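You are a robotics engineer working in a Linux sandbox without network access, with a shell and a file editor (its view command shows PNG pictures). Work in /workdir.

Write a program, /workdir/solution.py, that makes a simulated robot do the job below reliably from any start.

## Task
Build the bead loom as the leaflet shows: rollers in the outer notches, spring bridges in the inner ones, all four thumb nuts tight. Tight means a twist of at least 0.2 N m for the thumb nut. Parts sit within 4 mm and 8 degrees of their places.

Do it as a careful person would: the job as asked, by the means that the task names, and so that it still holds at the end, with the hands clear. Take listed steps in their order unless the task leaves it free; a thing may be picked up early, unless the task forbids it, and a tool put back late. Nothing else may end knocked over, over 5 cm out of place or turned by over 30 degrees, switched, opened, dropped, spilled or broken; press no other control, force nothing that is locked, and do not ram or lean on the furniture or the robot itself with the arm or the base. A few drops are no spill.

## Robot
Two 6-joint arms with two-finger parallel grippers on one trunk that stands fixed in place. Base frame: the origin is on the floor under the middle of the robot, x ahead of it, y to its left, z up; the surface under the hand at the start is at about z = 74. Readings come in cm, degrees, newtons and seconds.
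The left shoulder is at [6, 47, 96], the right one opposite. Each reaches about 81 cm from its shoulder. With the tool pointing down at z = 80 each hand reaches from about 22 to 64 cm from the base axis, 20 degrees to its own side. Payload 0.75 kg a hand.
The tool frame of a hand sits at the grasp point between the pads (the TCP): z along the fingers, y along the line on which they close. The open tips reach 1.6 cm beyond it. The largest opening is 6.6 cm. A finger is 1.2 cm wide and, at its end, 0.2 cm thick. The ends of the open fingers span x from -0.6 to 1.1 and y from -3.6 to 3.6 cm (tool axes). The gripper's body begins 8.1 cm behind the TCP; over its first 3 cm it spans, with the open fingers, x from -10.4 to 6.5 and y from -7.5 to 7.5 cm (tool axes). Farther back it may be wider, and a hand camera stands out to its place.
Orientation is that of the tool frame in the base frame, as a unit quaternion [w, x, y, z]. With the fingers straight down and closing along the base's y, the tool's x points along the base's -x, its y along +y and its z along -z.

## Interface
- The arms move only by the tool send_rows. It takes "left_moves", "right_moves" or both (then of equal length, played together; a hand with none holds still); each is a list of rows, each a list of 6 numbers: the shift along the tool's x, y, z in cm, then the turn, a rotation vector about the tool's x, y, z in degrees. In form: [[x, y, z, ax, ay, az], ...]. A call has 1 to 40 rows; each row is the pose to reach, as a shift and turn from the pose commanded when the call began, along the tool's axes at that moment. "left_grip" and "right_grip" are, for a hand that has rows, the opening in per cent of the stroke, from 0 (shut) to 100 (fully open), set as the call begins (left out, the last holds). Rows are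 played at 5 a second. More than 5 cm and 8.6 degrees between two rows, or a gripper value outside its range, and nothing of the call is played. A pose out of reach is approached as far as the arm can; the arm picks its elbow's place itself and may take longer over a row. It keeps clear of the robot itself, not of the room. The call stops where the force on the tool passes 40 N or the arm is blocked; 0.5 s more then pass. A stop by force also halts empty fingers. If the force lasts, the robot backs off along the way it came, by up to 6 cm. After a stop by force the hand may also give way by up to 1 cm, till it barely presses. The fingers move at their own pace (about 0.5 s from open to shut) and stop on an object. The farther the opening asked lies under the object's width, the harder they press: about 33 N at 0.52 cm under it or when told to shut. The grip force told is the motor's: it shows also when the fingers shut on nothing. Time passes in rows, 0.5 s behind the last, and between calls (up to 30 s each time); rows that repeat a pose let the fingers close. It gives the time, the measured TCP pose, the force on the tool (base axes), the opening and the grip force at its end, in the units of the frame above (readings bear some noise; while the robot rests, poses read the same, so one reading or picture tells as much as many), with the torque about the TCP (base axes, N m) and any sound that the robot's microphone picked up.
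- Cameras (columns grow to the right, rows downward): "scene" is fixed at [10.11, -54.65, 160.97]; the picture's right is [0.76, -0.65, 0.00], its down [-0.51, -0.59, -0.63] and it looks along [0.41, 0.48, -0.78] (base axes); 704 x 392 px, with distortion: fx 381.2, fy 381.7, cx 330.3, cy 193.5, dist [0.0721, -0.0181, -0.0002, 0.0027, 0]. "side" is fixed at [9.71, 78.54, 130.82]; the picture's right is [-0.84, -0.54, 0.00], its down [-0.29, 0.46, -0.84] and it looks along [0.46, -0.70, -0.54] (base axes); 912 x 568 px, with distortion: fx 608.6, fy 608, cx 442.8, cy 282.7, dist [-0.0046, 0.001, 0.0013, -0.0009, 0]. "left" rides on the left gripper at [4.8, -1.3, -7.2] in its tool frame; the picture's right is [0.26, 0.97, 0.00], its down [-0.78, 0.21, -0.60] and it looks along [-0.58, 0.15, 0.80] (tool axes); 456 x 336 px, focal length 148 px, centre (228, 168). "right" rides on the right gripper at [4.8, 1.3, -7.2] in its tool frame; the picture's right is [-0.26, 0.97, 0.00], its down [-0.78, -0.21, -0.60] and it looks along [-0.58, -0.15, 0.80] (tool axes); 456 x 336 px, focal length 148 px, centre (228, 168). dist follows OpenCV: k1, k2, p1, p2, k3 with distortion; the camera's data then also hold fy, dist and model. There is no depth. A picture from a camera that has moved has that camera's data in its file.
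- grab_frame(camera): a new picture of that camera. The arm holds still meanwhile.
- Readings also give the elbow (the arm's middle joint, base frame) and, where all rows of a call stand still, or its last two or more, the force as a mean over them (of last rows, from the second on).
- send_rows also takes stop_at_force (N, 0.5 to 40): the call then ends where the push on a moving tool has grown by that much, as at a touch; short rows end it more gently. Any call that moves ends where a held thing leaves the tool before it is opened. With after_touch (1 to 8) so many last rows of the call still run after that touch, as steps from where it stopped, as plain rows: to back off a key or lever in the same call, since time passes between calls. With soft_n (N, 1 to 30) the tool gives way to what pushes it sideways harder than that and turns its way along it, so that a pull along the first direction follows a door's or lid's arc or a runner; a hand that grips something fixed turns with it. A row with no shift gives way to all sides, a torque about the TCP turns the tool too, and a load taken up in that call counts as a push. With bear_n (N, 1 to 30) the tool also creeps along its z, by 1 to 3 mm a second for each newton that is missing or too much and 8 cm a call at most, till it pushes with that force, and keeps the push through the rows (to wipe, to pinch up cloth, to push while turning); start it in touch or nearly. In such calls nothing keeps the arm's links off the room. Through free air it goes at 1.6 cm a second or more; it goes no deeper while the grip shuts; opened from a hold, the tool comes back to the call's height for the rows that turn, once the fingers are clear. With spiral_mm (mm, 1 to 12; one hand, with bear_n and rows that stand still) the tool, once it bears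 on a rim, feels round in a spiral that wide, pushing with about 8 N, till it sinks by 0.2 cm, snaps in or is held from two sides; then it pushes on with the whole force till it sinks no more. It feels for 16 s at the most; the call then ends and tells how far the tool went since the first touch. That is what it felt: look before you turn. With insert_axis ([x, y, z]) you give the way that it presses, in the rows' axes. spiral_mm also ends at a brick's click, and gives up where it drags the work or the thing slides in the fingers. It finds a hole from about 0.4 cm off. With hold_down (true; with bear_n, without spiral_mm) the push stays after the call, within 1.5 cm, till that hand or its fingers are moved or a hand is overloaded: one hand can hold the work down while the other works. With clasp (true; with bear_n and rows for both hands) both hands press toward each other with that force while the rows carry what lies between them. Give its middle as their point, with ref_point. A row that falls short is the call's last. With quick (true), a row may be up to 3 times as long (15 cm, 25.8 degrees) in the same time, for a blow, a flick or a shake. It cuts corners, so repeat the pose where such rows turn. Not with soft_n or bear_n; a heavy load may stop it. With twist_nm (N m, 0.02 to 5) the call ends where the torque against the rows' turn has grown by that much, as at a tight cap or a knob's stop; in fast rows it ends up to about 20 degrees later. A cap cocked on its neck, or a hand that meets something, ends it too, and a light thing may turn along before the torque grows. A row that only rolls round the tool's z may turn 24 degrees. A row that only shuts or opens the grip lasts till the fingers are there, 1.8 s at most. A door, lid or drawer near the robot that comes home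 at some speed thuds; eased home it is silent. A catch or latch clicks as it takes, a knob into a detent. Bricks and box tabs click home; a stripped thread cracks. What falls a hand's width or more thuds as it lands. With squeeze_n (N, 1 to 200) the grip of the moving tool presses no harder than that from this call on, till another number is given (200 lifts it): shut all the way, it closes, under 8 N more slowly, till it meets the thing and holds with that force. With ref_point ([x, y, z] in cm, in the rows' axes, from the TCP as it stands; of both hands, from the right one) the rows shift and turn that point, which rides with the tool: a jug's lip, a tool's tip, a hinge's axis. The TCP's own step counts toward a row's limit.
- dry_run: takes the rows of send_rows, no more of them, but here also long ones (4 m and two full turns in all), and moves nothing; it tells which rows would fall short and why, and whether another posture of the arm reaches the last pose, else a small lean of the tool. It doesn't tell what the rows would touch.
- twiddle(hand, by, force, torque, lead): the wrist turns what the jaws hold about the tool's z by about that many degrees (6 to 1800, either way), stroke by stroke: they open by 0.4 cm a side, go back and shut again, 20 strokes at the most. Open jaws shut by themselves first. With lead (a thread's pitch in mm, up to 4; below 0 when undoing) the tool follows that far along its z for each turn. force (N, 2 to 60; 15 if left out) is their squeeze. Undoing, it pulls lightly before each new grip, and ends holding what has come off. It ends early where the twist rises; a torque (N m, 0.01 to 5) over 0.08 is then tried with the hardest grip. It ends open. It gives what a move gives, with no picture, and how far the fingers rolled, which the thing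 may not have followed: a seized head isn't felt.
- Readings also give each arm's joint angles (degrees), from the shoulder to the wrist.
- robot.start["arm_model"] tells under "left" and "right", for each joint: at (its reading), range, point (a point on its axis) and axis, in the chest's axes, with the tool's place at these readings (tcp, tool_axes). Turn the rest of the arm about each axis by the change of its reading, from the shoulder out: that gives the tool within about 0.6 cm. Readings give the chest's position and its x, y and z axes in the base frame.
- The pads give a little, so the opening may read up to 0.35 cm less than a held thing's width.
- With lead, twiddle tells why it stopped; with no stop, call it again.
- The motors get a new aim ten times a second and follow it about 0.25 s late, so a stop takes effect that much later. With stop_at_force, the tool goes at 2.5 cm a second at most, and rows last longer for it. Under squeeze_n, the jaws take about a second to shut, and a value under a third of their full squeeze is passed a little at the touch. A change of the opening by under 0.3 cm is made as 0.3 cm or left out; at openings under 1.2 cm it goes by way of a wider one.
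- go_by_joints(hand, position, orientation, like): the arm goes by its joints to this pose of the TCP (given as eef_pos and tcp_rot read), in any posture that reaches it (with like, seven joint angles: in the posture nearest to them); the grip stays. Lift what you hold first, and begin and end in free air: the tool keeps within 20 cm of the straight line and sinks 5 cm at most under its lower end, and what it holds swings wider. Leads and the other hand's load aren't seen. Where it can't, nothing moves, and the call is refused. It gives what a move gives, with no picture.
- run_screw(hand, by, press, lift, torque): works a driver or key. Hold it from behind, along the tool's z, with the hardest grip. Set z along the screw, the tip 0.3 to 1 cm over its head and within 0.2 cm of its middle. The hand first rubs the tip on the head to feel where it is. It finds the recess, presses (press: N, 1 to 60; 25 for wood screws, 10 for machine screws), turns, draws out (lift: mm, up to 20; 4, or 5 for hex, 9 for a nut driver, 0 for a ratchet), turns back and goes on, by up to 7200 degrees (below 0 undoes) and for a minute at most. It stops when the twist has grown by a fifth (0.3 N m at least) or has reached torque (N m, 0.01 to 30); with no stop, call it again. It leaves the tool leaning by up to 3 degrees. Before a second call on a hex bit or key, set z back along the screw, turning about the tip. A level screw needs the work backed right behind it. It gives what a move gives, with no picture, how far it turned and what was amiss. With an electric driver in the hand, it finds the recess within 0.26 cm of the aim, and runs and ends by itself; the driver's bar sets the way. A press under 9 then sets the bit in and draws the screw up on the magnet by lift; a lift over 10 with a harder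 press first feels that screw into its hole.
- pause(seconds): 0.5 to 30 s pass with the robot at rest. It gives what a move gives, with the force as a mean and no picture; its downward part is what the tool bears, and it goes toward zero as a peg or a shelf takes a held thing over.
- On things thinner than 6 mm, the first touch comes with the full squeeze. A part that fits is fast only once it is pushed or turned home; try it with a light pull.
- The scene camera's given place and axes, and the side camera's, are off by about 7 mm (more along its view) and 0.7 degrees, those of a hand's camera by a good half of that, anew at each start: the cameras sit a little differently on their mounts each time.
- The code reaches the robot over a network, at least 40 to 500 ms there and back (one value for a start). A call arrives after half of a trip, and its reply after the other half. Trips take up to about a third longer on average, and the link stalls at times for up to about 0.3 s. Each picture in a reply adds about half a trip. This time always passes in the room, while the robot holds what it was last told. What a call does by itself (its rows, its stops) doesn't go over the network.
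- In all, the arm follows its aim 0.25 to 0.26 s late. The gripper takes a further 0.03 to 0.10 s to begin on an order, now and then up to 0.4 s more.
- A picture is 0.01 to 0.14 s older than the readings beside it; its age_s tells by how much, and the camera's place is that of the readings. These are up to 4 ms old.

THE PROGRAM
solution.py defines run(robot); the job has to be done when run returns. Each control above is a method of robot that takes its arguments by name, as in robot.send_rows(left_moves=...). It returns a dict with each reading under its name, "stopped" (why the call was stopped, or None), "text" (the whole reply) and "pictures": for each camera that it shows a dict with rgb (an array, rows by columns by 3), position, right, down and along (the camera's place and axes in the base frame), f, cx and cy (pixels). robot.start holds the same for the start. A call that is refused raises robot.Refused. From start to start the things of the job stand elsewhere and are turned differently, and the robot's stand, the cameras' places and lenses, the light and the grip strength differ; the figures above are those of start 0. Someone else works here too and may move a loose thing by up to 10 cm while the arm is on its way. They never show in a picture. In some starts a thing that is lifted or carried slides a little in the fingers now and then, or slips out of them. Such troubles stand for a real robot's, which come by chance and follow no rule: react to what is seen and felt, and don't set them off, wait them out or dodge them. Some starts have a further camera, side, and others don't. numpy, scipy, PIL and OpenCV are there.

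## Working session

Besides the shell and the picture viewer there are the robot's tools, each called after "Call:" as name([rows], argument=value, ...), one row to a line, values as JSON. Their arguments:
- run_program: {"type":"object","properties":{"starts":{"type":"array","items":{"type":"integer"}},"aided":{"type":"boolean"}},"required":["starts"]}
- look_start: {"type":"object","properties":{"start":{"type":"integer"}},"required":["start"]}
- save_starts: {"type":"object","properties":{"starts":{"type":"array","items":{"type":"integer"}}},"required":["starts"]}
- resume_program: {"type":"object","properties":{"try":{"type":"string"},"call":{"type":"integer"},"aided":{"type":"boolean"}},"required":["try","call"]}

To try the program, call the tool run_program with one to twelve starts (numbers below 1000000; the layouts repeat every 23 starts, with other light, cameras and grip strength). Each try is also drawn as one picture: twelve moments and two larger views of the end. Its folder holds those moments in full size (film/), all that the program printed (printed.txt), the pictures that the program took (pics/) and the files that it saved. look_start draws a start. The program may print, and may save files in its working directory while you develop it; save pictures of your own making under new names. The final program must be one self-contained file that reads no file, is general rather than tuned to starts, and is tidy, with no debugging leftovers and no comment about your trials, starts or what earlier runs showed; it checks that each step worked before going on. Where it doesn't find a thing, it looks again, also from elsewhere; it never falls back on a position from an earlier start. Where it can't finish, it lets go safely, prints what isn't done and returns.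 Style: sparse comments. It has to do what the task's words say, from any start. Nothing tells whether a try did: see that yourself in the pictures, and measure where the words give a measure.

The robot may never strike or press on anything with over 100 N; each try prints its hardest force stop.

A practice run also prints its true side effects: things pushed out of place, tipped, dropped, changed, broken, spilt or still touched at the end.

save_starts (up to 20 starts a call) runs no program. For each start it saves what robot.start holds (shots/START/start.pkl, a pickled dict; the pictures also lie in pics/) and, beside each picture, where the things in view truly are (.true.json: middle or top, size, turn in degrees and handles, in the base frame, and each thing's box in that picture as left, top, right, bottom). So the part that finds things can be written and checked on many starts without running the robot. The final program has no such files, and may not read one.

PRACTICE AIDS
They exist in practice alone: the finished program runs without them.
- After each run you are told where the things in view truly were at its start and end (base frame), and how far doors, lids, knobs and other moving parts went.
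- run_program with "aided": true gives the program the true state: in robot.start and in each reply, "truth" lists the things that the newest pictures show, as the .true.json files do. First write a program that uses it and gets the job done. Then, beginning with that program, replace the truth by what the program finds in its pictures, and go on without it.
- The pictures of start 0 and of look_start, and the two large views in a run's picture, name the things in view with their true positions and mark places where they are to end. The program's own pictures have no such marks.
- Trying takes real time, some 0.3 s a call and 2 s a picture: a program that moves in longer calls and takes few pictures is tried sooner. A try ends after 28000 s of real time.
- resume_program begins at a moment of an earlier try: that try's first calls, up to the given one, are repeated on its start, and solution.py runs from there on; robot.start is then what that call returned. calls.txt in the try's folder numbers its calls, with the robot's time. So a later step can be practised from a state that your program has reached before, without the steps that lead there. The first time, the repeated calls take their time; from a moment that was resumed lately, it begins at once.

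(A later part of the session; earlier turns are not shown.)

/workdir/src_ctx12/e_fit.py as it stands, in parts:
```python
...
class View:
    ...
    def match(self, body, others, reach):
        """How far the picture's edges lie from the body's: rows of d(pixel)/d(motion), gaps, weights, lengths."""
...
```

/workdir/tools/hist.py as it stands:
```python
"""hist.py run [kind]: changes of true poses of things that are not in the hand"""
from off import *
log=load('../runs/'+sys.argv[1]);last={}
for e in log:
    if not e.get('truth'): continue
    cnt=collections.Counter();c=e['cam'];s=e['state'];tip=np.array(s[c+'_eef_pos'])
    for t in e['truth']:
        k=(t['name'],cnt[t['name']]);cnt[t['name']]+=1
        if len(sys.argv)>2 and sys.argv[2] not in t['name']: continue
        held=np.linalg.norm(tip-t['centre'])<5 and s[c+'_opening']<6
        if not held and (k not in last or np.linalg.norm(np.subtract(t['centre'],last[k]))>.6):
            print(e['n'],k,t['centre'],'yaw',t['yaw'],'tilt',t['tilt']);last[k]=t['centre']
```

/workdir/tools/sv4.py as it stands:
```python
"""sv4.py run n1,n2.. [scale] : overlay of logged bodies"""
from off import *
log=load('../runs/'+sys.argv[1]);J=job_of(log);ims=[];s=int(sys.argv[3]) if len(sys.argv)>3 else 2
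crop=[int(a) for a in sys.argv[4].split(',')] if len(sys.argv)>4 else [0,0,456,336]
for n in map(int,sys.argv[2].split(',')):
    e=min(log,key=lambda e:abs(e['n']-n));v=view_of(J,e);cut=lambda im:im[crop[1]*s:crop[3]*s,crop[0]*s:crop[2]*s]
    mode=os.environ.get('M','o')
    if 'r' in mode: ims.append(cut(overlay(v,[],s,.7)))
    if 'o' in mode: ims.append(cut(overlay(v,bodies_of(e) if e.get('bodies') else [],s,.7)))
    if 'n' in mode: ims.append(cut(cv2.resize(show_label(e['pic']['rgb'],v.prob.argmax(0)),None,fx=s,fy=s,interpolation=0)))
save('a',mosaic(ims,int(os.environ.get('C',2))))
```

View /workdir/view/a.png

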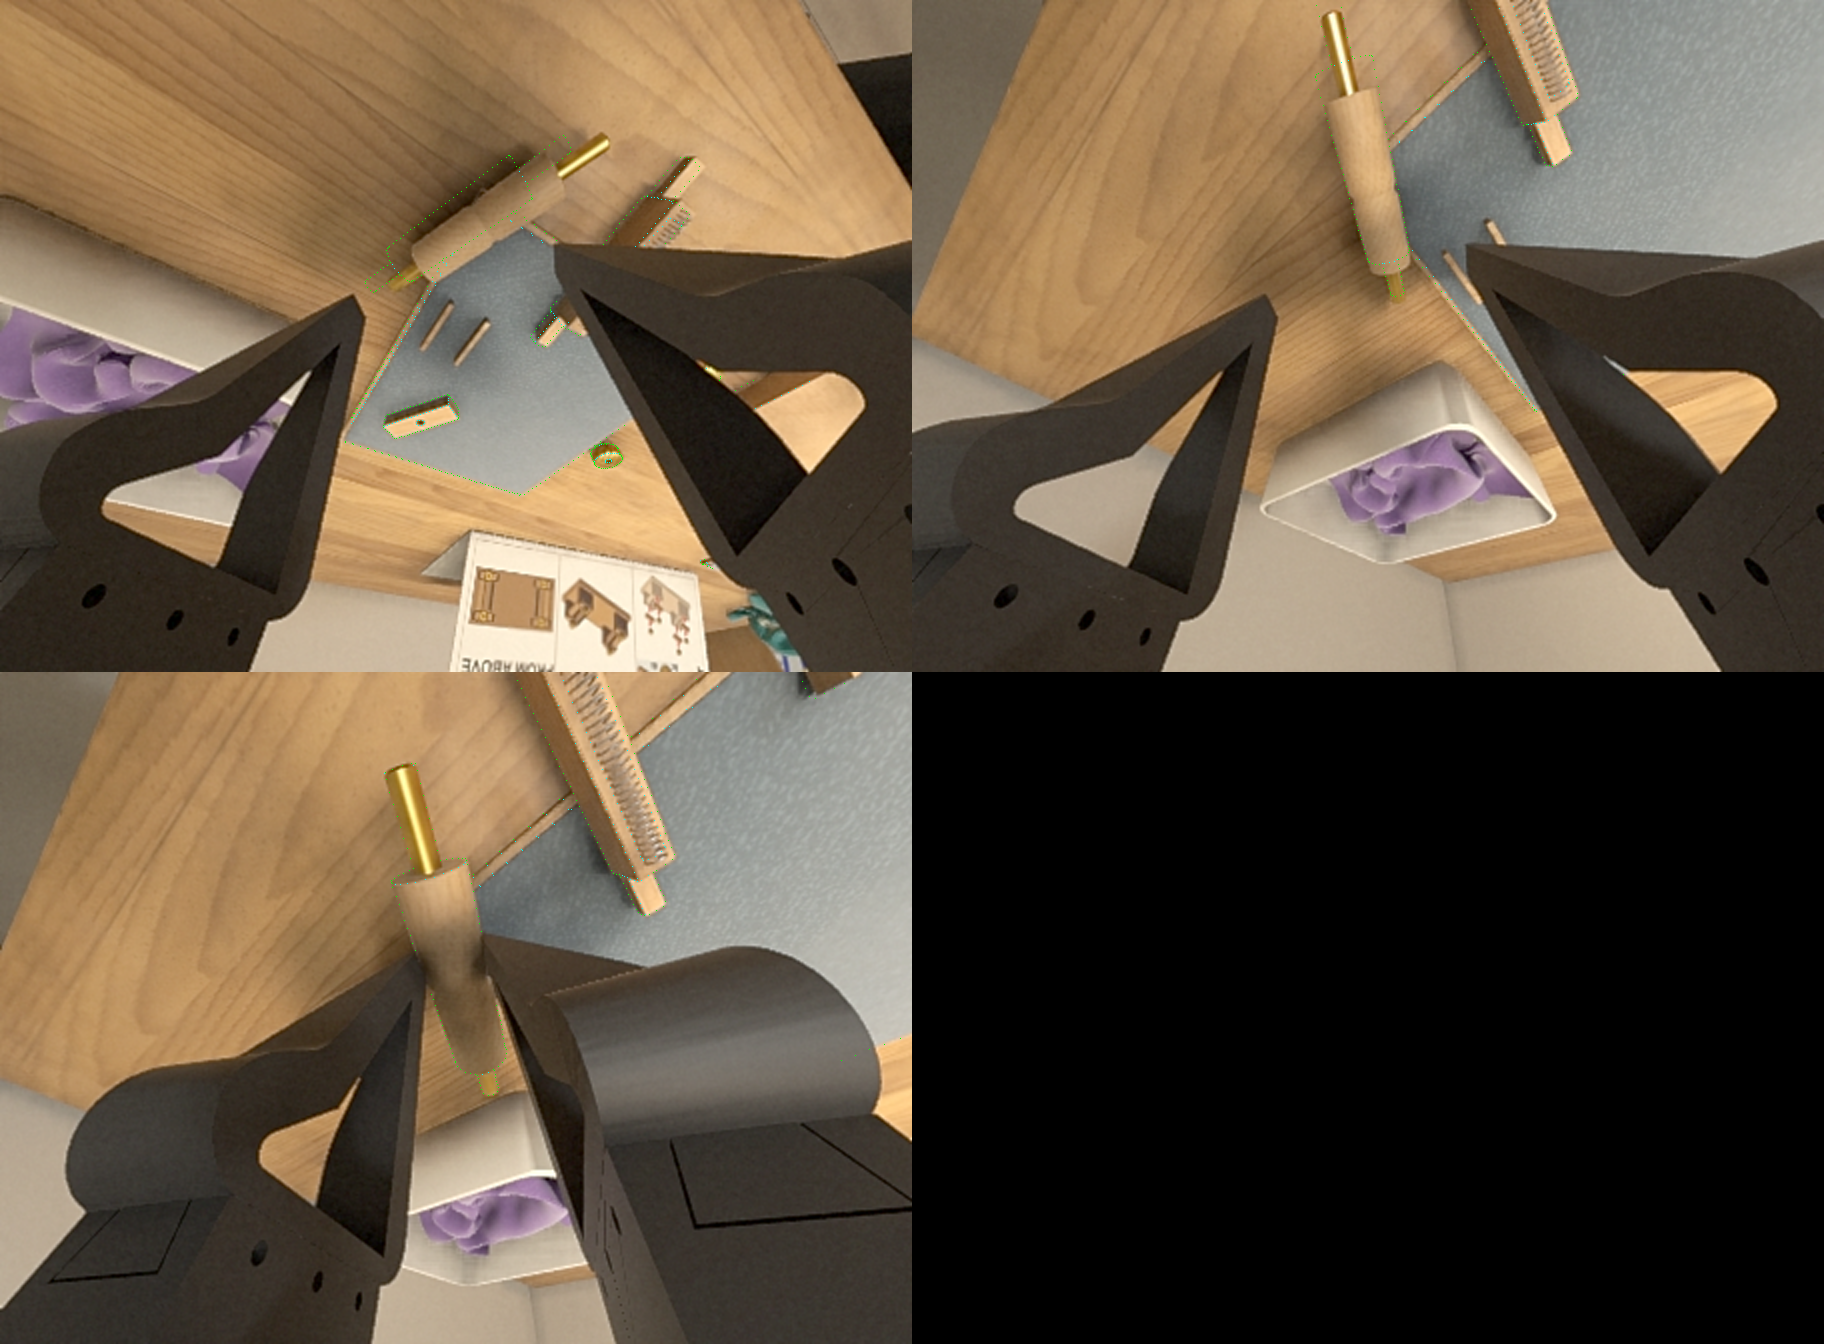

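```bash
cd /workdir; python3 - <<'E'
import glob,re,collections
N=collections.Counter();S=collections.Counter()
for f in sorted(glob.glob('runs/0*/dev.txt')):
    if f[5:8] not in('017','018','022','035','036'): continue
    t0=None;out=[];k=0
    for l in open(f):
        m=re.match(r'\[(\d+) (\d+)s\] take (\w+) (\w+)',l)
        if m: t0=int(m[1]);kind=m[4];N[kind]+=1;k+=1
        m=re.match(r'\[(\d+) (\d+)s\]\s+held \[(.*?)\]',l)
        if m and t0:
            v=[float(x) for x in m[3].split()]
            if int(m[1])-t0<13 and (max(map(abs,v[:3]))>.45 or max(map(abs,v[3:5]))>7): out.append('%s#%d+%d %s'%(kind,k,int(m[1])-t0,v))
        m=re.match(r'\[(\d+) (\d+)s\] TROUBLE.*(slipped|left the tool)',l)
        if m and t0 and int(m[1])-t0<20: out.append('SLIP %s#%d+%d'%(kind,k,int(m[1])-t0));S[kind]+=1
    if out: print(f[5:-8],' | '.join(out)[:420])
print(N,S)
E
```

```text
017_start75 roller#8+8 [1.15, 0.03, 0.01, -0.01, -1.31, -1.24]
017_start79 cheek#1+6 [-0.08, 0.04, 2.56, 0.69, 0.37, 0.59] | SLIP cheek#1+7
017_start83 nut#16+6 [0.16, -0.02, -0.71, -0.42, -21.25, -0.1]
018_start100 cheek#1+9 [0.51, 0.01, -0.2, -1.56, 0.75, 0.41]
018_start101 roller#5+6 [1.49, 0.03, -0.07, -0.04, -1.07, 0.76]
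018_start103 nut#16+8 [-0.13, -0.0, 0.24, 0.12, 25.33, -0.03] | SLIP nut#17+7 | nut#19+10 [-0.59, 0.02, 0.76, -0.05, 11.45, 0.01]
018_start104 nut#16+7 [0.12, -0.0, -0.13, 0.23, 11.1, -0.12]
018_start112 bar#12+7 [0.04, 0.0, -0.02, -1.77, -10.05, 0.33] | bar#12+12 [0.15, -0.0, 0.12, -0.83, 11.27, -1.14] | nut#16+7 [0.08, 0.01, 0.03, 0.77, 8.8, -0.2] | nut#16+9 [0.05, -0.01, 0.07, 0.3, -7.43, -0.07]
018_start114 nut#20+10 [0.17, -0.01, -0.2, 0.04, 8.37, 0.0]
018_start92 cheek#6+6 [-0.7, 0.05, 0.72, 0.23, -8.78, 0.25] | cheek#6+8 [0.56, -0.02, -0.56, -0.53, 9.25, -0.46] | nut#18+6 [0.08, 0.01, -0.11, -0.09, -8.24, -0.02] | nut#19+8 [-0.17, 0.01, 0.09, 0.47, -8.47, 0.15]
018_start95 SLIP roller#5+8
018_start99 cheek#4+6 [-0.46, 0.02, 0.15, -0.03, -6.44, -0.62] | cheek#6+9 [0.12, -0.0, 2.34, -0.9, 19.71, 1.34] | bridge#12+8 [0.7, -0.05, 0.0, 2.64, -4.79, 0.42]
022_start116 SLIP roller#5+5
022_start120 cheek#2+9 [-0.56, 0.02, 2.09, -1.17, -11.19, 0.1] | SLIP cheek#2+10 | cheek#3+11 [-0.01, 0.04, 0.58, -0.55, -1.25, 0.63] | cheek#5+11 [0.09, 0.0, 0.48, 0.79, 0.56, 0.36]
022_start126 cheek#2+9 [0.04, -0.01, 0.56, 0.08, 0.15, 0.02] | SLIP roller#5+8 | SLIP nut#16+10 | SLIP nut#17+8 | SLIP nut#18+7 | SLIP nut#20+7 | SLIP nut#21+9
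022_start132 SLIP cheek#3+7 | SLIP roller#6+8
022_start134 cheek#3+6 [0.04, -0.01, -0.46, -1.05, -0.15, -0.0]
035_start141 roller#6+6 [0.85, -0.02, -0.35, 0.0, -0.45, -0.11]
035_start145 SLIP nut#21+8
035_start146 SLIP cheek#1+8 | SLIP cheek#2+7
035_start147 roller#5+6 [-0.56, 0.01, 0.16, 0.0, 0.21, 0.13] | bridge#8+10 [0.0, -0.02, 0.49, 0.44, 0.32, 0.07]
035_start149 nut#19+9 [0.03, -0.01, 0.48, 0.7, 13.73, -1.09]
035_start158 nut#16+7 [0.12, 0.03, 0.08, 0.74, 10.23, -0.11]
035_start159 nut#14+6 [0.07, -0.0, 0.15, -0.23, 13.9, -0.02]
035_start160 SLIP roller#7+8
036_start164 roller#6+6 [-0.95, -0.03, 0.5, -0.01, -0.45, 0.77] | SLIP roller#6+7
036_start168 SLIP nut#18+5 | SLIP nut#21+9
036_start171 nut#16+6 [-0.07, 0.02, 0.24, 0.59, 7.49, 0.04]
036_start172 SLIP nut#18+6 | nut#19+10 [-0.2, -0.0, -0.26, 0.01, 16.23, 0.3]
036_start174 cheek#4+6 [-0.06, 0.01, -0.46, 1.53, 0.25, -0.04] | nut#16+6 [-0.2, -0.03, 0.27, -0.31, 33.66, 0.09]
036_start181 bar#12+9 [-2.49, 0.01, 4.06, 0.15, -23.63, -0.45]
036_start182 SLIP cheek#1+6 | nut#17+7 [-0.1, -0.03, 0.05, -0.73, -9.16, -0.24]
Counter({'cheek': 238, 'nut': 193, 'bar': 179, 'roller': 96, 'bridge': 91}) Counter({'nut': 10, 'cheek': 6, 'roller': 6})
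```

```bash
cd /workdir; awk -F'[][ ]' '$2>=320 && $2<=425' runs/036_start192/dev.txt | grep -v "LAG\|checkpoint\|survey\|push err" | cut -c1-160; cd tools; python3 hist.py ../runs/036_start192 cheek | tail -7; python3 hist.py ../runs/036_start167 cheek | tail -4;  grep "take.*cheek\|SHOVE\|TROUBLE" ../runs/017_start75/dev.txt | cut -c1-150; sed -n '205,211p' ../runs/036_start167/calls.txt | tr '\n' ';'; M=o python3 sv4.py 036_start192 209,268,346,404 2 100,30,356,200
```

```text
[326 672s] inspect cheek [ 70.8  -32.58  74.61] up [-0.01  1.    0.  ] moved [0.19 1.1 ] fix [-0.15  0.03 -0.02 -0.01  0.19  0.14]
[332 703s] SHOVE True cheek [ 2.62  0.59  0.33 -0.    0.   59.64]
[336 710s] inspect cheek [ 74.27 -32.15  74.76] up [ 0.03  1.   -0.02] moved [ 0.6  16.36] fix [-0.24 -0.02  0.08 -0.18  0.38  0.24]
[342 748s] SHOVE True cheek [ 1.09 -1.27  0.29  0.   -0.   28.  ]
[346 756s] inspect cheek [ 75.77 -33.35  74.7 ] up [-0.    1.   -0.02] moved [ 0.87 20.44] fix [-0.18 -0.01  0.05 -0.17  0.16  0.05]
[350 780s] TROUBLE the fingers do not get down
[399 889s] inspect cheek [ 76.36 -33.57  74.89] up [-0.    1.   -0.01] moved [0.21 1.42] fix [-0.36  0.1   0.28 -0.11  0.06  0.14]
[406 920s] SHOVE True cheek [ 1.29 -1.06  0.03  0.    0.   28.17]
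[410 936s] inspect cheek [ 77.83 -34.89  74.9 ] up [-0.  1. -0.] moved [ 0.34 12.38] fix [-0.39  0.03  0.37  0.02  0.39  0.53]
[417 961s] SHOVE True cheek [ 2.05 -1.44  0.02  0.    0.    0.  ]
[417 961s] TROUBLE there is no way to take a cheek
200 ('loom cheek', 1) [43.7, 10.6, 78.2] yaw 82.0 tilt 0
223 ('loom cheek', 3) [69.8, -33.6, 74.9] yaw -104.0 tilt 90
334 ('loom cheek', 3) [73.5, -33.6, 74.9] yaw -62.0 tilt 90
344 ('loom cheek', 3) [74.4, -34.5, 74.9] yaw -53.0 tilt 90
355 ('loom cheek', 3) [75.1, -35.0, 74.9] yaw -52.0 tilt 90
408 ('loom cheek', 3) [76.5, -36.4, 74.9] yaw -36.0 tilt 90
421 ('loom cheek', 3) [78.1, -37.8, 74.9] yaw -45.0 tilt 90
215 ('loom cheek', 1) [76.4, 28.9, 74.9] yaw 87.0 tilt 90
270 ('loom cheek', 1) [78.0, 24.9, 74.9] yaw 126.0 tilt 90
282 ('loom cheek', 1) [79.4, 25.6, 74.9] yaw 106.0 tilt 90
295 ('loom cheek', 1) [81.4, 25.8, 74.9] yaw 83.0 tilt 90
[107 243s] take right cheek tilt 0 cost 0 w 1.8 q [ 16. -13.  21.  -0.  83. 107.]
[139 303s] take left cheek tilt 15 cost 12 w 1.8 q [-27. -21.  37.  -4.  59.  64.]
[169 360s] take right cheek tilt 2 cost 0 w 1.8 q [  6. -22.  38.  -1.  73. -87.]
[200 412s] take left cheek tilt 17 cost 17.907440328679446 w 4.97 q [-12. -11.  24. -10.  64.  84.]
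[261 518s] TROUBLE the cheek does not go into its seat
[316 645s] take left cheek tilt 1 cost 0 w 1.8 q [-58. -18.  28.  -1.  81. -28.]
[321 652s] TROUBLE the fingers do not get down
[371 769s] take left cheek tilt 1 cost 0 w 1.8 q [-58. -21.  33.  -1.  78. 152.]
[565 1070s] TROUBLE the fingers did not close on the bar
[648 1216s] TROUBLE the bar does not sit down
[971 1764s] TROUBLE no loose nut is in sight
205 378.2 s send_rows;206 379.3 s send_rows;207 381.4 s send_rows;208 382.5 s send_rows;209 383.6 s send_rows;210 384.6 s send_rows;211 385.7 s send_rows;
```

View /workdir/view/a.png

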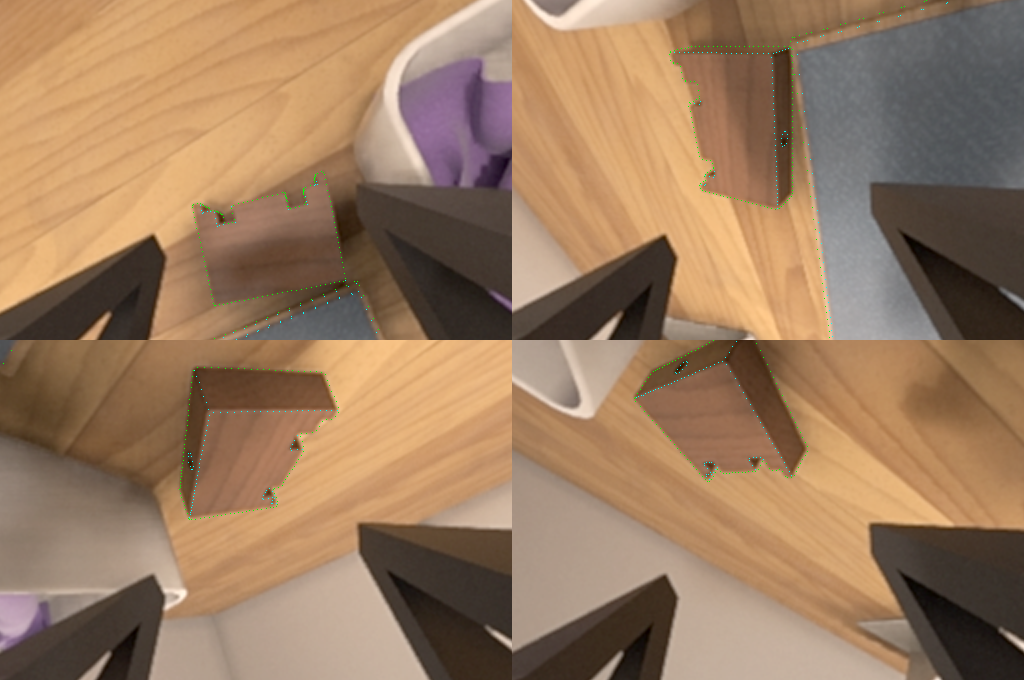

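```bash
cd /workdir && wc src/*.py && cat src/g_plan.py
```

```text
    82    215   1749 src/a_math.py
   125   1020   6610 src/b_shapes.py
    78    596   3910 src/c_arm.py
    56    369   2541 src/d_net.py
   334   2135  15739 src/e_fit.py
   287   2050  15995 src/f_scene.py
   271   2203  14716 src/g_plan.py
   170    894   7637 src/h_motion.py
   263   1375  12171 src/i_job.py
   258   1807  13823 src/j_build.py
   139    832   6727 src/k_seat.py
    67    295   2729 src/l_nut.py
   101    460   4462 src/m_run.py
  2231  14251 108809 total


# ---------------------------------------------------------------- grasps

HANDOVER, LEAST_DEPTH = 70, 0.7


@functools.lru_cache(64)
def hand_points(opening):
    """Points on the fingers and the gripper's body, each with the room that it needs."""
    rings = np.vstack([finger(opening, s, (0, 0.4, 0.8, 1.3, 1.9, 2.6, 3.3, 4.1, 5.0)) for s in SIGNS]).reshape(-1, 4, 3)
    fingers = np.vstack([(1 - t) * rings + t * np.roll(rings, 1, 1) for t in (0, 1 / 3, 2 / 3)]).reshape(-1, 3)
    knuckles = grid(np.linspace(-2.5, 3, 5), [s * (opening / 2 + y) for s in SIGNS for y in (0.7, 2.4)], [-4.5, -6.3])
    body = [grid(np.linspace(-3, 3, 5), np.linspace(-7.5, 7.5, 11), [-8.1]), grid([-3, 3], [-7.5, 7.5], [-11]),
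            grid(np.linspace(-10.4, -4, 5), np.linspace(-3, 3, 5), [-8.1]), grid([-10.4], [-3, 3], [-12]),
            grid([4.5, 6.5], np.linspace(-3, 3, 5), [-7.0]), grid([-4, 0, 4], [-4, 0, 4], [-15, -20, -24])]
    P = np.vstack([fingers] + [b.reshape(-1, 3) for b in [knuckles] + body])
    return P, np.clip(0.1 + 0.07 * (TIP[2] - P[:, 2]), 0, 0.7)


def hand_gap(A, a_opening, B, b_opening):
    """The spare room between two hands."""
    (P, p_need), (Q, q_need) = hand_points(a_opening), hand_points(b_opening)
    return (cdist(apply(A, P), apply(B, Q)) - 3 * (p_need[:, None] + q_need)).min()


class Grasp:
    """The tool's pose on a part before and after the fingers have squared it up, and how awkward that is."""

    def __init__(self, T, hold, width, opening, cost):
        self.T, self.hold, self.width, self.opening, self.cost = T, hold, width, min(opening, OPEN), cost


def pinches(kind):
    """Closing axis, width, play of the open jaws, the fingertips' places, and cost of each way to pinch a part."""
    if kind == 'cheek':
        yield Y, 1.8, 1.6, [(0, 0, 3.0)], 0
        yield Y, 1.8, 1.4, [(x, 0, z) for x in (-1.8, 1.8) for z in (2.2, 3.2)] + [(0, 0, 3.9), (0, 0, 1.6)], 6
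        yield Z, SEAT_Z, 1.3, [(x, y, SEAT_Z / 2) for x in (-0.6, 0.6) for y in (-0.3, 0.3)], 5
        notches = [(0, s * y, z) for s in SIGNS for y, z in ((0.1, 4.8), (0.1, 5.05), (0.25, 5.15), (0.4, 5.25))]
        yield X, 2 * (NOTCH_X - 0.48), 0.6, notches, 20
    elif kind == 'roller':
        yield Y, 2.2, 1.2, [(0, 0, -0.25)], 0
        yield Y, 2.2, 1.0, [(x, 0, -0.25) for x in (-2, -1, 1, 2)], 6
    elif kind == 'bridge':
        yield Y, 1.2, 1.4, [(0, 0, 1.2)], 0
        yield Y, 1.2, 1.0, [(x, 0, 1.3) for x in (-2, -1, 1, 2)], 6
        yield Z, 2.9, 1.2, [(x, y, 1.45) for x in (-2.2, 2.2) for y in (-0.3, 0.3)], 5
    elif kind == 'bar':
        yield Y, 1.8, 1.3, [(0, 0, 0.25), (0, 0, 0.85)], 0
        yield Y, 1.8, 0.9, [(x, 0, z) for x in (-1.2, 0, 1.2) for z in (0.4, 0.7)], 6
        yield X, 5.8, 0.8, [(0, y, 0.55) for y in (-0.3, 0.3)], 10
    else:
        for yaw in range(0, 180, 15):
            yield heading(yaw), 2.54, 1.2, [(0, 0, 0.55)], 0
            yield heading(yaw), 2.54, 0.9, [(0, 0, 0.9)], 6


@functools.cache
def grasps(kind):
    out, tip = [], TIP if kind != 'nut' else np.array([0.1, 0, TIP[2]])
    skews = [(s, pose(R=rot(X * s)) @ pose(-tip)) for s in ((0, -12, 12, -24, 24) if kind != 'nut' else (0, -12, 12))]
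    for axis, width, play, points, cost in pinches(kind):
        for pitch, sign in itertools.product(range(0, 360, 10), SIGNS):
            A = frame(sign * axis, rot(axis * pitch) @ (Y if axis[2] else Z))
            for point in points:
                depth = 10 - SHAPES[kind].hit(point - axis * (width / 2 - 0.12) - 10 * A[:, 2], A.T[2:])[0]
                short = max(LEAST_DEPTH - depth, 0)
                if short < 0.35:
                    T = pose(point + short * A[:, 2], A)
                    out += [Grasp(T @ S, T @ pose(-tip), width, width + play + 0.04 * abs(skew),
                                  cost + abs(skew) + 10 * short) for skew, S in skews if abs(skew) < 20 or width < 2.5]
    return out


def symmetries(kind):
    """The turns after which a part looks the same."""
    turns = [rot(Z * t) for t in range(0, 360, 15 if kind == 'nut' else 180)]
    if kind == 'bar':
        turns += [R @ UPSIDE_DOWN for R in turns]
    return [pose(SHAPES[kind].middle - R @ SHAPES[kind].middle, R) for R in turns]


def tilt(T):
    return np.degrees(np.arccos(np.clip(-T[..., 2, 2], -1, 1)))


def spare_room(scene, T, opening, part, part_pose):
    """The room that the hand has to spare at this pose and on its way down to it."""
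    P, need = hand_points(opening)
    P = apply(T, P)
    P, need = np.vstack([P, P + 1.5 * Z, P + 4 * Z]), np.tile(need, 3)
    own = part.shape.distance(apply(inv(part_pose), P)) + 0.15
    return (np.minimum(scene.room(P, part), own) - need).min()


def crowding(scene, T, opening, part, part_pose):
    spare = spare_room(scene, T, opening, part, part_pose)
    return np.inf if spare < -0.25 else 100 * max(0.1 - spare, 0) + 6 * max(0.6 - spare, 0)


def grasp_crowding(scene, part, g):
    """The cost of the things around a grasp, with those that the closing fingers would meet."""
    if part.on:
        return 0
    tips = np.vstack([finger(opening, s, (0, 0.3)) for s in SIGNS for opening in np.arange(g.width, g.opening, 0.3)])
    cost = crowding(scene, part.T @ g.T, g.opening, part, part.T)
    return cost + (cost < np.inf and 300 * max(0.05 - scene.room(apply(part.T @ g.T, tips), part).min(), 0))


class Place:
    """Where a part may be put: a seat, a spot from which it can be taken anew, or the other hand's grasp."""

    def __init__(self, T, cost=0, seat=None, grasp=None):
        self.T, self.cost, self.seat, self.grasp = T, cost, seat, grasp

    def costs(self, arm, holds):
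        """What it costs an arm to put a part here in each of these holds."""
        costs = awkwardness(arm, self.T @ holds, 55, 0.3)
        if self.seat:
            over = awkwardness(arm, shifted(self.T, (self.seat.hurdles[0][0] + 0.8) * Z) @ holds, 50, 0.3)
            costs = np.maximum(costs, over) + 0.06 * np.maximum(tilt(self.T @ holds) - 15, 0) ** 2
        if self.seat and self.seat.kind == 'cheek':
            # A cheek that is pushed from the side, or beside its bore, binds on the stud.
            aside = np.abs(holds[:, 0, :3] @ TIP + holds[:, 0, 3])
            costs += 0.12 * np.maximum(tilt(self.T @ holds) - 15, 0) ** 2 + 60 * np.maximum(aside - 0.7, 0) ** 2
        return self.cost + costs


def awkwardness(arm, T, most_tilt, most_bank):
    """The costs of tool poses; inf where the tool, or the line on which it closes, is too far out of level."""
    costs, ok = np.full(len(T), np.inf), (tilt(T) <= most_tilt) & (np.abs(T[:, 2, 1]) < most_bank)
    if ok.any():
        costs[ok] = arm.strain(T[ok]) + 0.2 * tilt(T[ok]) + 0.004 * tilt(T[ok]) ** 2
    return costs


def putting(arm, places, holds):
    return np.array([p.costs(arm, holds) for p in places]).reshape(len(places), len(holds))


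def onward(arm, kind, poses, places):
    """Roughly what it would cost an arm to take a part from each of these poses to one of the places."""
    holds = np.array([g.hold for g in grasps(kind) if g.cost < 6])
    ends = putting(arm, places, holds).min(0, initial=np.inf)
    holds, ends = holds[ends < np.inf], ends[ends < np.inf]
    return np.array([(awkwardness(arm, T @ holds, 55, 0.1) + ends).min(initial=np.inf) for T in poses])


def takings(arm, part, failures):
    """The grasps in which an arm can take a part, their costs, and the tool's poses on the part."""
    if part.on is arm:
        return [arm.grasp], np.zeros(1), inv(part.T)[None]
    options = grasps(part.kind)
    A = part.T @ np.array([g.T for g in options])
    costs = awkwardness(arm, A, 64, 0.65) + [g.cost for g in options]
    for T in failures:
        costs += 15 * (np.abs(A - T).max((1, 2)) < 0.6)
    keep = np.flatnonzero(costs < np.inf)
    return [options[i] for i in keep], costs[keep], np.array([options[i].hold for i in keep]).reshape(-1, 4, 4)


def best_plan(scene, arm, part, places, failures):
    """The cheapest grasp that both takes a part and puts it in one of these places: cost, grasp, place."""
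    options, first, holds = takings(arm, part, failures)
    costs = first + putting(arm, places, holds)
    best, at_source, budget = (np.inf, None, None), {}, 600
    for k in np.argsort(costs, axis=None):
        i, j = divmod(k, len(options))
        place, g, cost = places[i], options[j], costs[i, j]
        if cost >= best[0] or budget < 0:
            break
        if g not in at_source:
            at_source[g] = grasp_crowding(scene, part, g)
            budget -= 0.25
        if cost + at_source[g] < best[0]:
            cost += at_source[g] + crowding(scene, place.T @ holds[j], g.width + 0.7, part, place.T)
            best, budget = min(best, (cost, g, place), key=lambda o: o[0]), budget - 1
    return best


def best_meeting(giver, hold, opening, taker, kind):
    """The cost and the place in the air at which the other hand takes a held part by its sides, from its top."""
    best = (np.inf, None)
    for g in grasps(kind):
        if abs(g.T[2, 1]) > 0.01 or g.T[2, 2] > -0.8 or g.cost > 6 or g.T[:3, 2] @ hold[:3, 2] > 0.501:
            continue
        spare = hand_gap(hold, opening, g.T, g.opening)
        cost = 0.3 * tilt(g.T) + 25 * max(0.5 - spare, 0)
        if spare > -1.5 and cost < best[0]:
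            axes = frame(hold[:3, 2] - g.T[:3, 2], hold[:3, 2] + g.T[:3, 2])
            turns = [rot(v) @ frame(-giver.side * Y, -Z) @ axes.T for v in itertools.product((-15, 0, 15), (0, -20, -40), [0])]
            H = np.array([pose([x, y, TABLE + 17], R) for R in turns for x in (36, 42) for y in (-6, 0, 6)])
            costs = cost + giver.strain(H @ hold) + taker.strain(H @ g.T) + taker.strain(H @ g.T @ pose(-6 * Z))
            if costs.min() < best[0]:
                best = (costs.min(), Place(H[costs.argmin()], grasp=g))
    return best


def best_handover(scene, giver, taker, part, failures, best):
    """Improves on the best plan so far, if it can, by passing a part that isn't upright to the other hand."""
    options, first, holds = takings(giver, part, failures)
    first, budget = np.where(tilt(holds) > 55, first, np.inf), 30
    for j in np.argsort(first)[:400]:
        g = options[j]
        cost = HANDOVER + first[j] + grasp_crowding(scene, part, g)
        if cost < best[0] and budget:
            more, place = best_meeting(giver, holds[j], g.opening, taker, part.kind)
            best, budget = min(best, (cost + more, g, place), key=lambda o: o[0]), budget - 1
    return best


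def taking_cost(scene, arms, part, T):
    """Roughly how hard it would be to take a part if it lay in this pose."""
    best = 300
    for arm in arms:
        options, costs, _ = takings(arm, Body(part.kind, T), [])
        for j in np.argsort(costs)[np.unique((np.linspace(0, 0.99, 25) ** 2 * len(costs)).astype(int))[:len(costs)]]:
            if costs[j] < best - 3:
                spare = spare_room(scene, T @ options[j].T, options[j].opening, part, T)
                best = min(best, costs[j] + np.interp(spare, [-5, -0.3, 0.1, 0.6], [200, 70, 3, 0]))
    return best + 3 * max(min(arm.stretch(apply(T, part.shape.middle)) for arm in arms) - 60, 0)


def slides(scene, part):
    """How a part slides when a fingertip pushes squarely on its side: the point, the way, the motion step by step."""
    P, centre = apply(part.T, part.shape.edges[::3, :3]), part.centre()
    _, size, yaw = cv2.minAreaRect(P[:, :2].astype(np.float32))
    level, top, gyration = P[:, 2].min() + 0.55, P[:, 2].max(), np.dot(size, size) / 14
    P[:, 2] = np.maximum(P[:, 2], level - 0.15)
    room = np.minimum(scene.room(P, part), 0.2) - 0.25
    for side, share in itertools.product(range(4), (-0.3, -0.12, 0, 0.12, 0.3)):
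        way, aside = heading(yaw + 90 * side), share * size[1 - side % 2]
        start = np.r_[centre[:2], level] + aside * np.cross(way, Z) - 10 * way
        run = part.shape.hit(apply(inv(part.T), start), (way @ part.T[:3, :3])[None])[0]
        twist = np.r_[way, np.degrees(aside / gyration) * Z] / (1 + aside ** 2 / gyration)
        motions = [np.eye(4)]
        while run < np.inf and len(motions) < 16 and (scene.room(apply(motions[-1], P), part) > room).all():
            motions.append(screw(motions[-1], 0.5 * twist, centre))
            if len(motions) % 5 == 1 and apply(motions[-1], centre)[0] > min(scene.front + 8, centre[0]):
                step = scene.floor(start + np.outer(run - np.arange(3), way)).max()
                yield start + run * way + max(min(step + 0.3, top - 0.5) - level, 0) * Z, way, motions[:]


def best_shove(scene, arms, part):
    """The cheapest push with a fingertip after which a part can be taken: cost, arm, opening, poses, part's pose."""
    ways = [(np.mean([taking_cost(scene, arms, part, M @ part.T) for M in motions[-3::2]]) + 0.5 * len(motions),
             point, way, motions) for point, way, motions in slides(scene, part)]
    leans = [downward(swing) @ rot(Y * -lean) @ rot(Z * roll)
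             for swing in range(-60, 61, 15) for lean in (10, 20, 30, 40, 50, 60) for roll in range(-150, 151, 30)]
    best, tips = (np.inf, None, None, None, None), [(0, TIP)] + [(OPEN, TIP + s * OPEN / 2 * Y) for s in SIGNS]
    ways.sort(key=lambda w: w[0])
    for (gain, point, way, motions), arm, (opening, tip) in itertools.product(ways, arms, tips):
        (P, need), gain = hand_points(opening), gain + opening
        starts = np.array([pose(point - R @ tip, R) for R in rot(Z * bearing(point - arm.shoulder)) @ leans])
        ends = pose(apply(motions[-1], point) - point) @ starts
        for T, cost in zip(starts, gain + awkwardness(arm, ends, 64, 1)):
            if cost >= best[0] or (scene.room(apply(T, P), part) < need - 0.3).any():
                continue
            back = next((b for b in np.arange(0, 2, 0.25)
                         if part.shape.distance(apply(inv(part.T) @ shifted(T, -b * way), P)).min() > 0), 9)
            path = [point - (back + 0.6) * way] + [apply(M, point - back * way) for M in motions]
            poses = np.array([shifted(T, p - point) for p in path])
            cost = gain + awkwardness(arm, poses, 64, 1).max() + 6 * back * (part.centre()[2] - point[2] + 1)
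            if back < 2 and cost < best[0] and all(
                    (scene.room(apply(A, P), part) > need - 0.2).all()
                    and part.shape.distance(apply(inv(M @ part.T) @ A, P[P[:, 1] * tip[1] <= 0])).min() > opening / 5 - 1
                    for A, M in zip(poses[1:], motions)):
                cost += crowding(scene, poses[0], opening, part, part.T)
                best = min(best, (cost, arm, opening, poses, motions[-1] @ part.T), key=lambda o: o[0])
    return best
```

```bash
cd /workdir && cat src/i_job.py
```

```text
# ---------------------------------------------------------------- looking, reaching, taking

# x, y (on the arm's own side), z, heading (outward) and forward tilt of the views that survey the table
SURVEY = [(30, 40, 97, 0, 0), (34, 24, 92, 65, 0), (33, 50, 92, 70, 0), (46, 42, 93, 75, 0), (53, 42, 94, 0, 20),
          (44, 36, 92, -10, 8), (50, 28, 93, -90, 0), (44, 15, 92, -90, 10), (36, 8, 92, -25, 10), (33, 20, 90, -10, 0)]
SAFE = TABLE + STUD_TOP + 1.8


class Worker:
    """The two arms with what they know of the table."""

    def __init__(self, robot):
        self.link, self.segment = Link(robot), Segmenter(WEIGHTS)
        self.arms = [Arm(self.link, name) for name in ('left', 'right')]
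        self.scene, self.failures, self.random = None, [], np.random.default_rng(0)

    def other(self, arm):
        return self.arms[arm is self.arms[0]]

    def nearest_arm(self, point):
        return min(self.arms, key=lambda a: a.stretch(point))

    def picture(self, arm):
        picture = self.link.call('grab_frame', camera=arm.name)['pictures'][arm.name]
        if arm.mount is None:
            arm.mount = given_mount(picture, arm.reading())
        return View(picture, arm, arm.reading(), arm.read('opening'), self.segment(picture['rgb']))

    def viewpoint(self, arm, x, y, z, yaw, lean):
        """A survey pose; while parts are missing, each time a somewhat different one."""
        T = pose([x, arm.side * y, z + 3 * bool(self.scene and y < 30)], downward(arm.side * yaw) @ rot(Y * -lean))
        for _ in range(20 if self.scene and any(map(self.scene.lacks, COUNTS)) else 0):
            other = screw(T, self.random.uniform(-1, 1, 6) * [5, 6, 1.5, 6, 6, 30], T[:3, 3])
            if arm.strain(other) < 12 and self.scene.room(apply(other, hand_points(OPEN)[0])).min() > 6:
                return other
        return T

    def survey(self):
        views = self.scene.views if self.scene else []
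        views.clear()
        for arm in self.arms:
            self.park(arm)
        for arm in self.arms:
            own, arm.fix = [], np.zeros(6)
            for row in SURVEY:
                arm.go(self.viewpoint(arm, *row), grip=OPEN)
                own.append(self.picture(arm))
            arm.go(arm.home())
            if not self.scene:
                arm.mount = find_mount(own, arm.mount)
            views += own
        self.scene = Scene(views, self.scene)

    def look(self, arm, trust=0.12, need_base=True):
        if arm.held:
            self.check_grip(arm)
        view = self.picture(arm)
        if arm.held:
            refit_held(arm.held, view, trust)
        if self.scene.update(view):
            arm.fix = offset(arm.true(view.reading), view.tool)
        elif need_base:
            raise Trouble('the base is not where it was')
        return view

    def check_grip(self, arm):
        if arm.read('opening') < 0.35:
            part, arm.held = arm.held, None
            self.scene.parts.remove(part)
            raise Trouble(f'the {part.kind} has slipped out')

    def move(self, arm, *targets, **options):
        try:
            arm.go(*targets, **options)
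        finally:
            if arm.held:
                self.check_grip(arm)

    def travel(self, arm, T, grip=None):
        """Takes the hand to a pose: straight where the way is clear, else over the top of everything."""
        P, need = hand_points(max(grip or 0, arm.read('opening')))
        if arm.held:
            P = np.vstack([P, apply(arm.held.T, arm.held.shape.edges[::4, :3])])
            need = np.r_[need, np.full(len(P) - len(need), 0.3)]
        A = arm.tool()

        def raised(B):
            return arm.within_reach(shifted(B, Z * max(SAFE - apply(B, P)[:, 2].min(), 0)))

        def spare(stops):
            poses = [B for a, b in zip(stops, stops[1:]) for B in arm.line(a, b, 2)]
            return (self.scene.room(np.vstack([apply(B, P) for B in poses])).reshape(len(poses), -1) - need).min()

        if spare([A, T]) > (0.6 if gap(A, T)[0] < 8 else 4):
            stops = [T]
        else:
            stops = [raised(A), raised(T)]
            back = raised(pose(0.5 * (A + T)[:3, 3] * [0, 1, 1] + [38, 0, 2], downward(-20 * arm.side)))
            if spare(stops) < min(0, spare([stops[0], back, stops[1]]) - 1):
                stops.insert(1, back)
            stops.append(T)
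        stops = [b for a, b in zip([A] + stops, stops) if b is stops[-1] or max(gap(a, b)) > 0.3]
        if grip is not None and len(stops) > 1:
            self.move(arm, stops.pop(0), hold=0)
        if gap(A, T)[0] > 12:
            arm.fix = np.zeros(6)
        self.move(arm, *stops, grip=grip, pace=2.5 if arm.held else 3.5)

    def park(self, arm):
        if not self.scene:
            arm.go(arm.home(), grip=OPEN)
        elif gap(arm.tool(), arm.home())[0] > 3:
            self.travel(arm, arm.home(), None if arm.held else OPEN)

    def overlook(self, arm, T, roll):
        """Looks at the place of a grasp from just over it, with the wrist rolled this far towards its middle."""
        P, need = hand_points(OPEN)
        T = T @ pose(R=rot(Z * np.copysign(roll, -arm.joints(T)[5])))
        spot = arm.within_reach(shifted(T, 3 * Z - 4 * T[:3, 2]))
        while (self.scene.room(apply(spot, P)) - need).min() < 0.6 and spot[2, 3] < SAFE + 4:
            spot = arm.within_reach(shifted(spot, Z))
        self.travel(arm, spot, OPEN)
        return self.look(arm)

    def inspect(self, arm, part, T):
        views = [self.overlook(arm, T, roll) for roll in (70, 0)]
        if part not in self.scene.parts:
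            raise Trouble(f'the {part.kind} is no longer where it was')
        self.scene.parts.remove(part)
        body, (_, fill, edges) = self.scene.locate(part.kind, part.centre(), views, part.T)
        if not borne_out(fill - 0.2, edges):
            raise Trouble(f'the {part.kind} does not look as it should')
        part.T = body.T
        self.scene.parts.append(part)

    def descend(self, arm, T, opening, height):
        """Lowers the open fingers to a grasp from this high over it."""
        self.travel(arm, arm.within_reach(shifted(T, (height + 1) * Z)), opening)
        arm.settle(shifted(T, height * Z), 0.15)
        self.move(arm, T, pace=0.8)
        if abs(arm.error(T)[2]) > 0.12 or np.linalg.norm(arm.error(T)) > 0.22:
            self.move(arm, T, free=abs(arm.error(T)[2]) < 0.3)
        if arm.error(T)[2] > 0.5:
            raise Trouble('the fingers do not get down')

    def close_on(self, arm, part, g):
        for again in (True, False):
            missed = inv(part.pose() @ g.T) @ arm.tool()
            arm.grip(0)
            if -0.45 < arm.read('opening') - g.width < 0.18:
                break
            wide = arm.read('opening') > g.width
            arm.grip(g.opening)
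            if not (wide and again):
                raise Trouble(f'the fingers did not close on the {part.kind}')
            arm.rise(0.25)
        part.T = inv(shifted(g.hold, g.hold[:3, :3] @ (missed[:3, 3] * [1, 0, 1])))
        part.on, arm.held, arm.grasp = arm, part, g

    def take(self, arm, part, g):
        T = part.T @ g.T
        self.failures.append(T)
        arm.origin = part.T
        self.descend(arm, T, g.opening, min(part.centre()[2] + part.shape.middle[2] - apply(T, TIP)[2] + 0.7, 3))
        rails = self.scene.astride(part)
        self.close_on(arm, part, g)
        if rails and self.comes_along(arm, rails):
            self.move(arm, T, pace=0.3, free=False)
            self.release(arm)
            raise Trouble(f'the {part.kind} is jammed between the rails')
        arm.rise(3)
        self.check_grip(arm)
        self.failures.pop()

    def comes_along(self, arm, body):
        """Lifts the hand a little, and tells whether this body stays put in the hand's picture."""
        before = self.picture(arm)
        arm.rise(1.2, pace=0.4, free=False)
        after = self.picture(arm)
        P = apply(body.T, grid(np.arange(-3, 3, 0.1), np.arange(-3.5, 3.5, 0.1), [0.3])[:, :, 0])
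        u, w = before.project(P)[0], after.project(P)[0]
        free = before.clear * after.clear * (1 - cv2.dilate(after.mask(arm.held), np.ones((7, 7))))
        weight, was = sample(free, u) * sample(free, w), sample(before.rgb, u)
        along, stayed = ((weight * ((sample(after.rgb, v) - was) ** 2).sum(2)).sum() for v in (u, w))
        return along < stayed

    def prise(self, arm, nut, rails):
        """Rolls a jammed nut towards its edge, with one finger on its rim and the other behind the end of a rail."""
        ways, x = [], apply(inv(rails.T), nut.centre())[0]
        for side, flip in itertools.product(SIGNS, SIGNS):
            way = rails.T[:3, :3] @ [np.copysign(2, -x) - x, 1.3 * side, 0]
            end, span = np.r_[nut.centre()[:2], rails.T[2, 3]] + way, np.linalg.norm(way) + 1.25
            poses = [pose(end + back * unit(way) + up * Z, rot(bank * np.cross(Z, unit(way))) @ frame(flip * way, -Z))
                     @ pose(-TIP - flip * (span / 2 + back) * Y)
                     for bank, back, up in [(7, 0.6, 0.1)] + [(bank, 0, -0.5) for bank in (9, 13, 17, 20)]]
            ways.append((arm.strain(poses[0]) + crowding(self.scene, poses[0], span + 1.2, nut, nut.T), span, poses))
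        cost, span, poses = min(ways, key=lambda w: w[0])
        self.failures.clear()
        if cost < np.inf:
            self.descend(arm, poses[0], span + 1.2, 2.5)
            arm.grip(span - 0.9)
            for T in poses[1:]:
                if arm.read('opening') > span - 0.6:
                    arm.go(T, pace=0.4, free=False)
            arm.grip(span + 0.6)
            arm.rise(4)

    def shove(self, arm, part):
        """Pushes a part to where it is easier to take, and tells whether it did."""
        _, able, opening, poses, T = best_shove(self.scene, [arm], part)
        if able:
            self.failures.clear()
            self.descend(arm, poses[0], opening, 2.5)
            self.move(arm, *poses[1:], pace=0.3, free=False)
            self.move(arm, poses[-3], hold=0)
            part.T = self.scene.resting(part.kind, T[:3, :3], apply(T, part.shape.middle))
            arm.rise(5)
        return bool(able)

    def release(self, arm, play=0.8):
        part, arm.held = arm.held, None
        part.T, part.on = part.pose(), None
        arm.grip(arm.read('opening') + play)
        return part

    def set_down(self, arm, T):
        part = arm.held
        self.travel(arm, arm.within_reach(shifted(T @ inv(part.T), 2.5 * Z)))
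        self.look(arm, 0.06, need_base=False)
        A = T @ inv(part.T)
        self.move(arm, shifted(A, 0.5 * Z), pace=1)
        self.move(arm, shifted(A, -0.2 * Z), pace=0.3, free=False)
        self.release(arm, 1.0)
        part.T = self.scene.resting(part.kind, T[:3, :3], part.centre())
        arm.rise(4)

    def hand_over(self, giver, place):
        part, taker, g = giver.held, self.other(giver), place.grasp
        self.park(taker)
        self.travel(giver, place.T @ inv(part.T))
        self.move(giver, place.T @ inv(part.T))
        seen = Body(part.kind, part.pose())
        self.travel(taker, seen.T @ g.T @ pose(-12 * Z), OPEN)
        for back, spread, reaches in ((6, 0.8, [16, 12, 9, 6, 4, 3, 2]), (3.5, 0.3, [7, 5, 3, 2])):
            self.move(taker, seen.T @ g.T @ pose(-back * Z), pace=1.5)
            view = self.picture(taker)
            view.tool = taker.tool()
            adjust([view], [seen], {seen: (seen.T, [spread] * 3 + [4 * spread] * 3, np.eye(3))}, reaches, play=0)
            found, length = view.support(seen, [])
            if found < 0.3 * length:
                raise Trouble(f'the other hand does not see the {part.kind}')
        self.move(taker, seen.T @ g.T, pace=0.8, grip=g.opening + 0.6)
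        taker.settle(seen.T @ g.T, 0.2, tries=2)
        self.check_grip(giver)
        self.close_on(taker, seen, g)
        part.on, part.T, taker.held, giver.held = taker, seen.T, part, None
        taker.origin = giver.origin
        giver.grip(giver.read('opening') + 1.4)
        giver.go(giver.tool() @ pose(-7 * Z), pace=1.2)
        self.park(giver)
        self.look(taker, 0)
```

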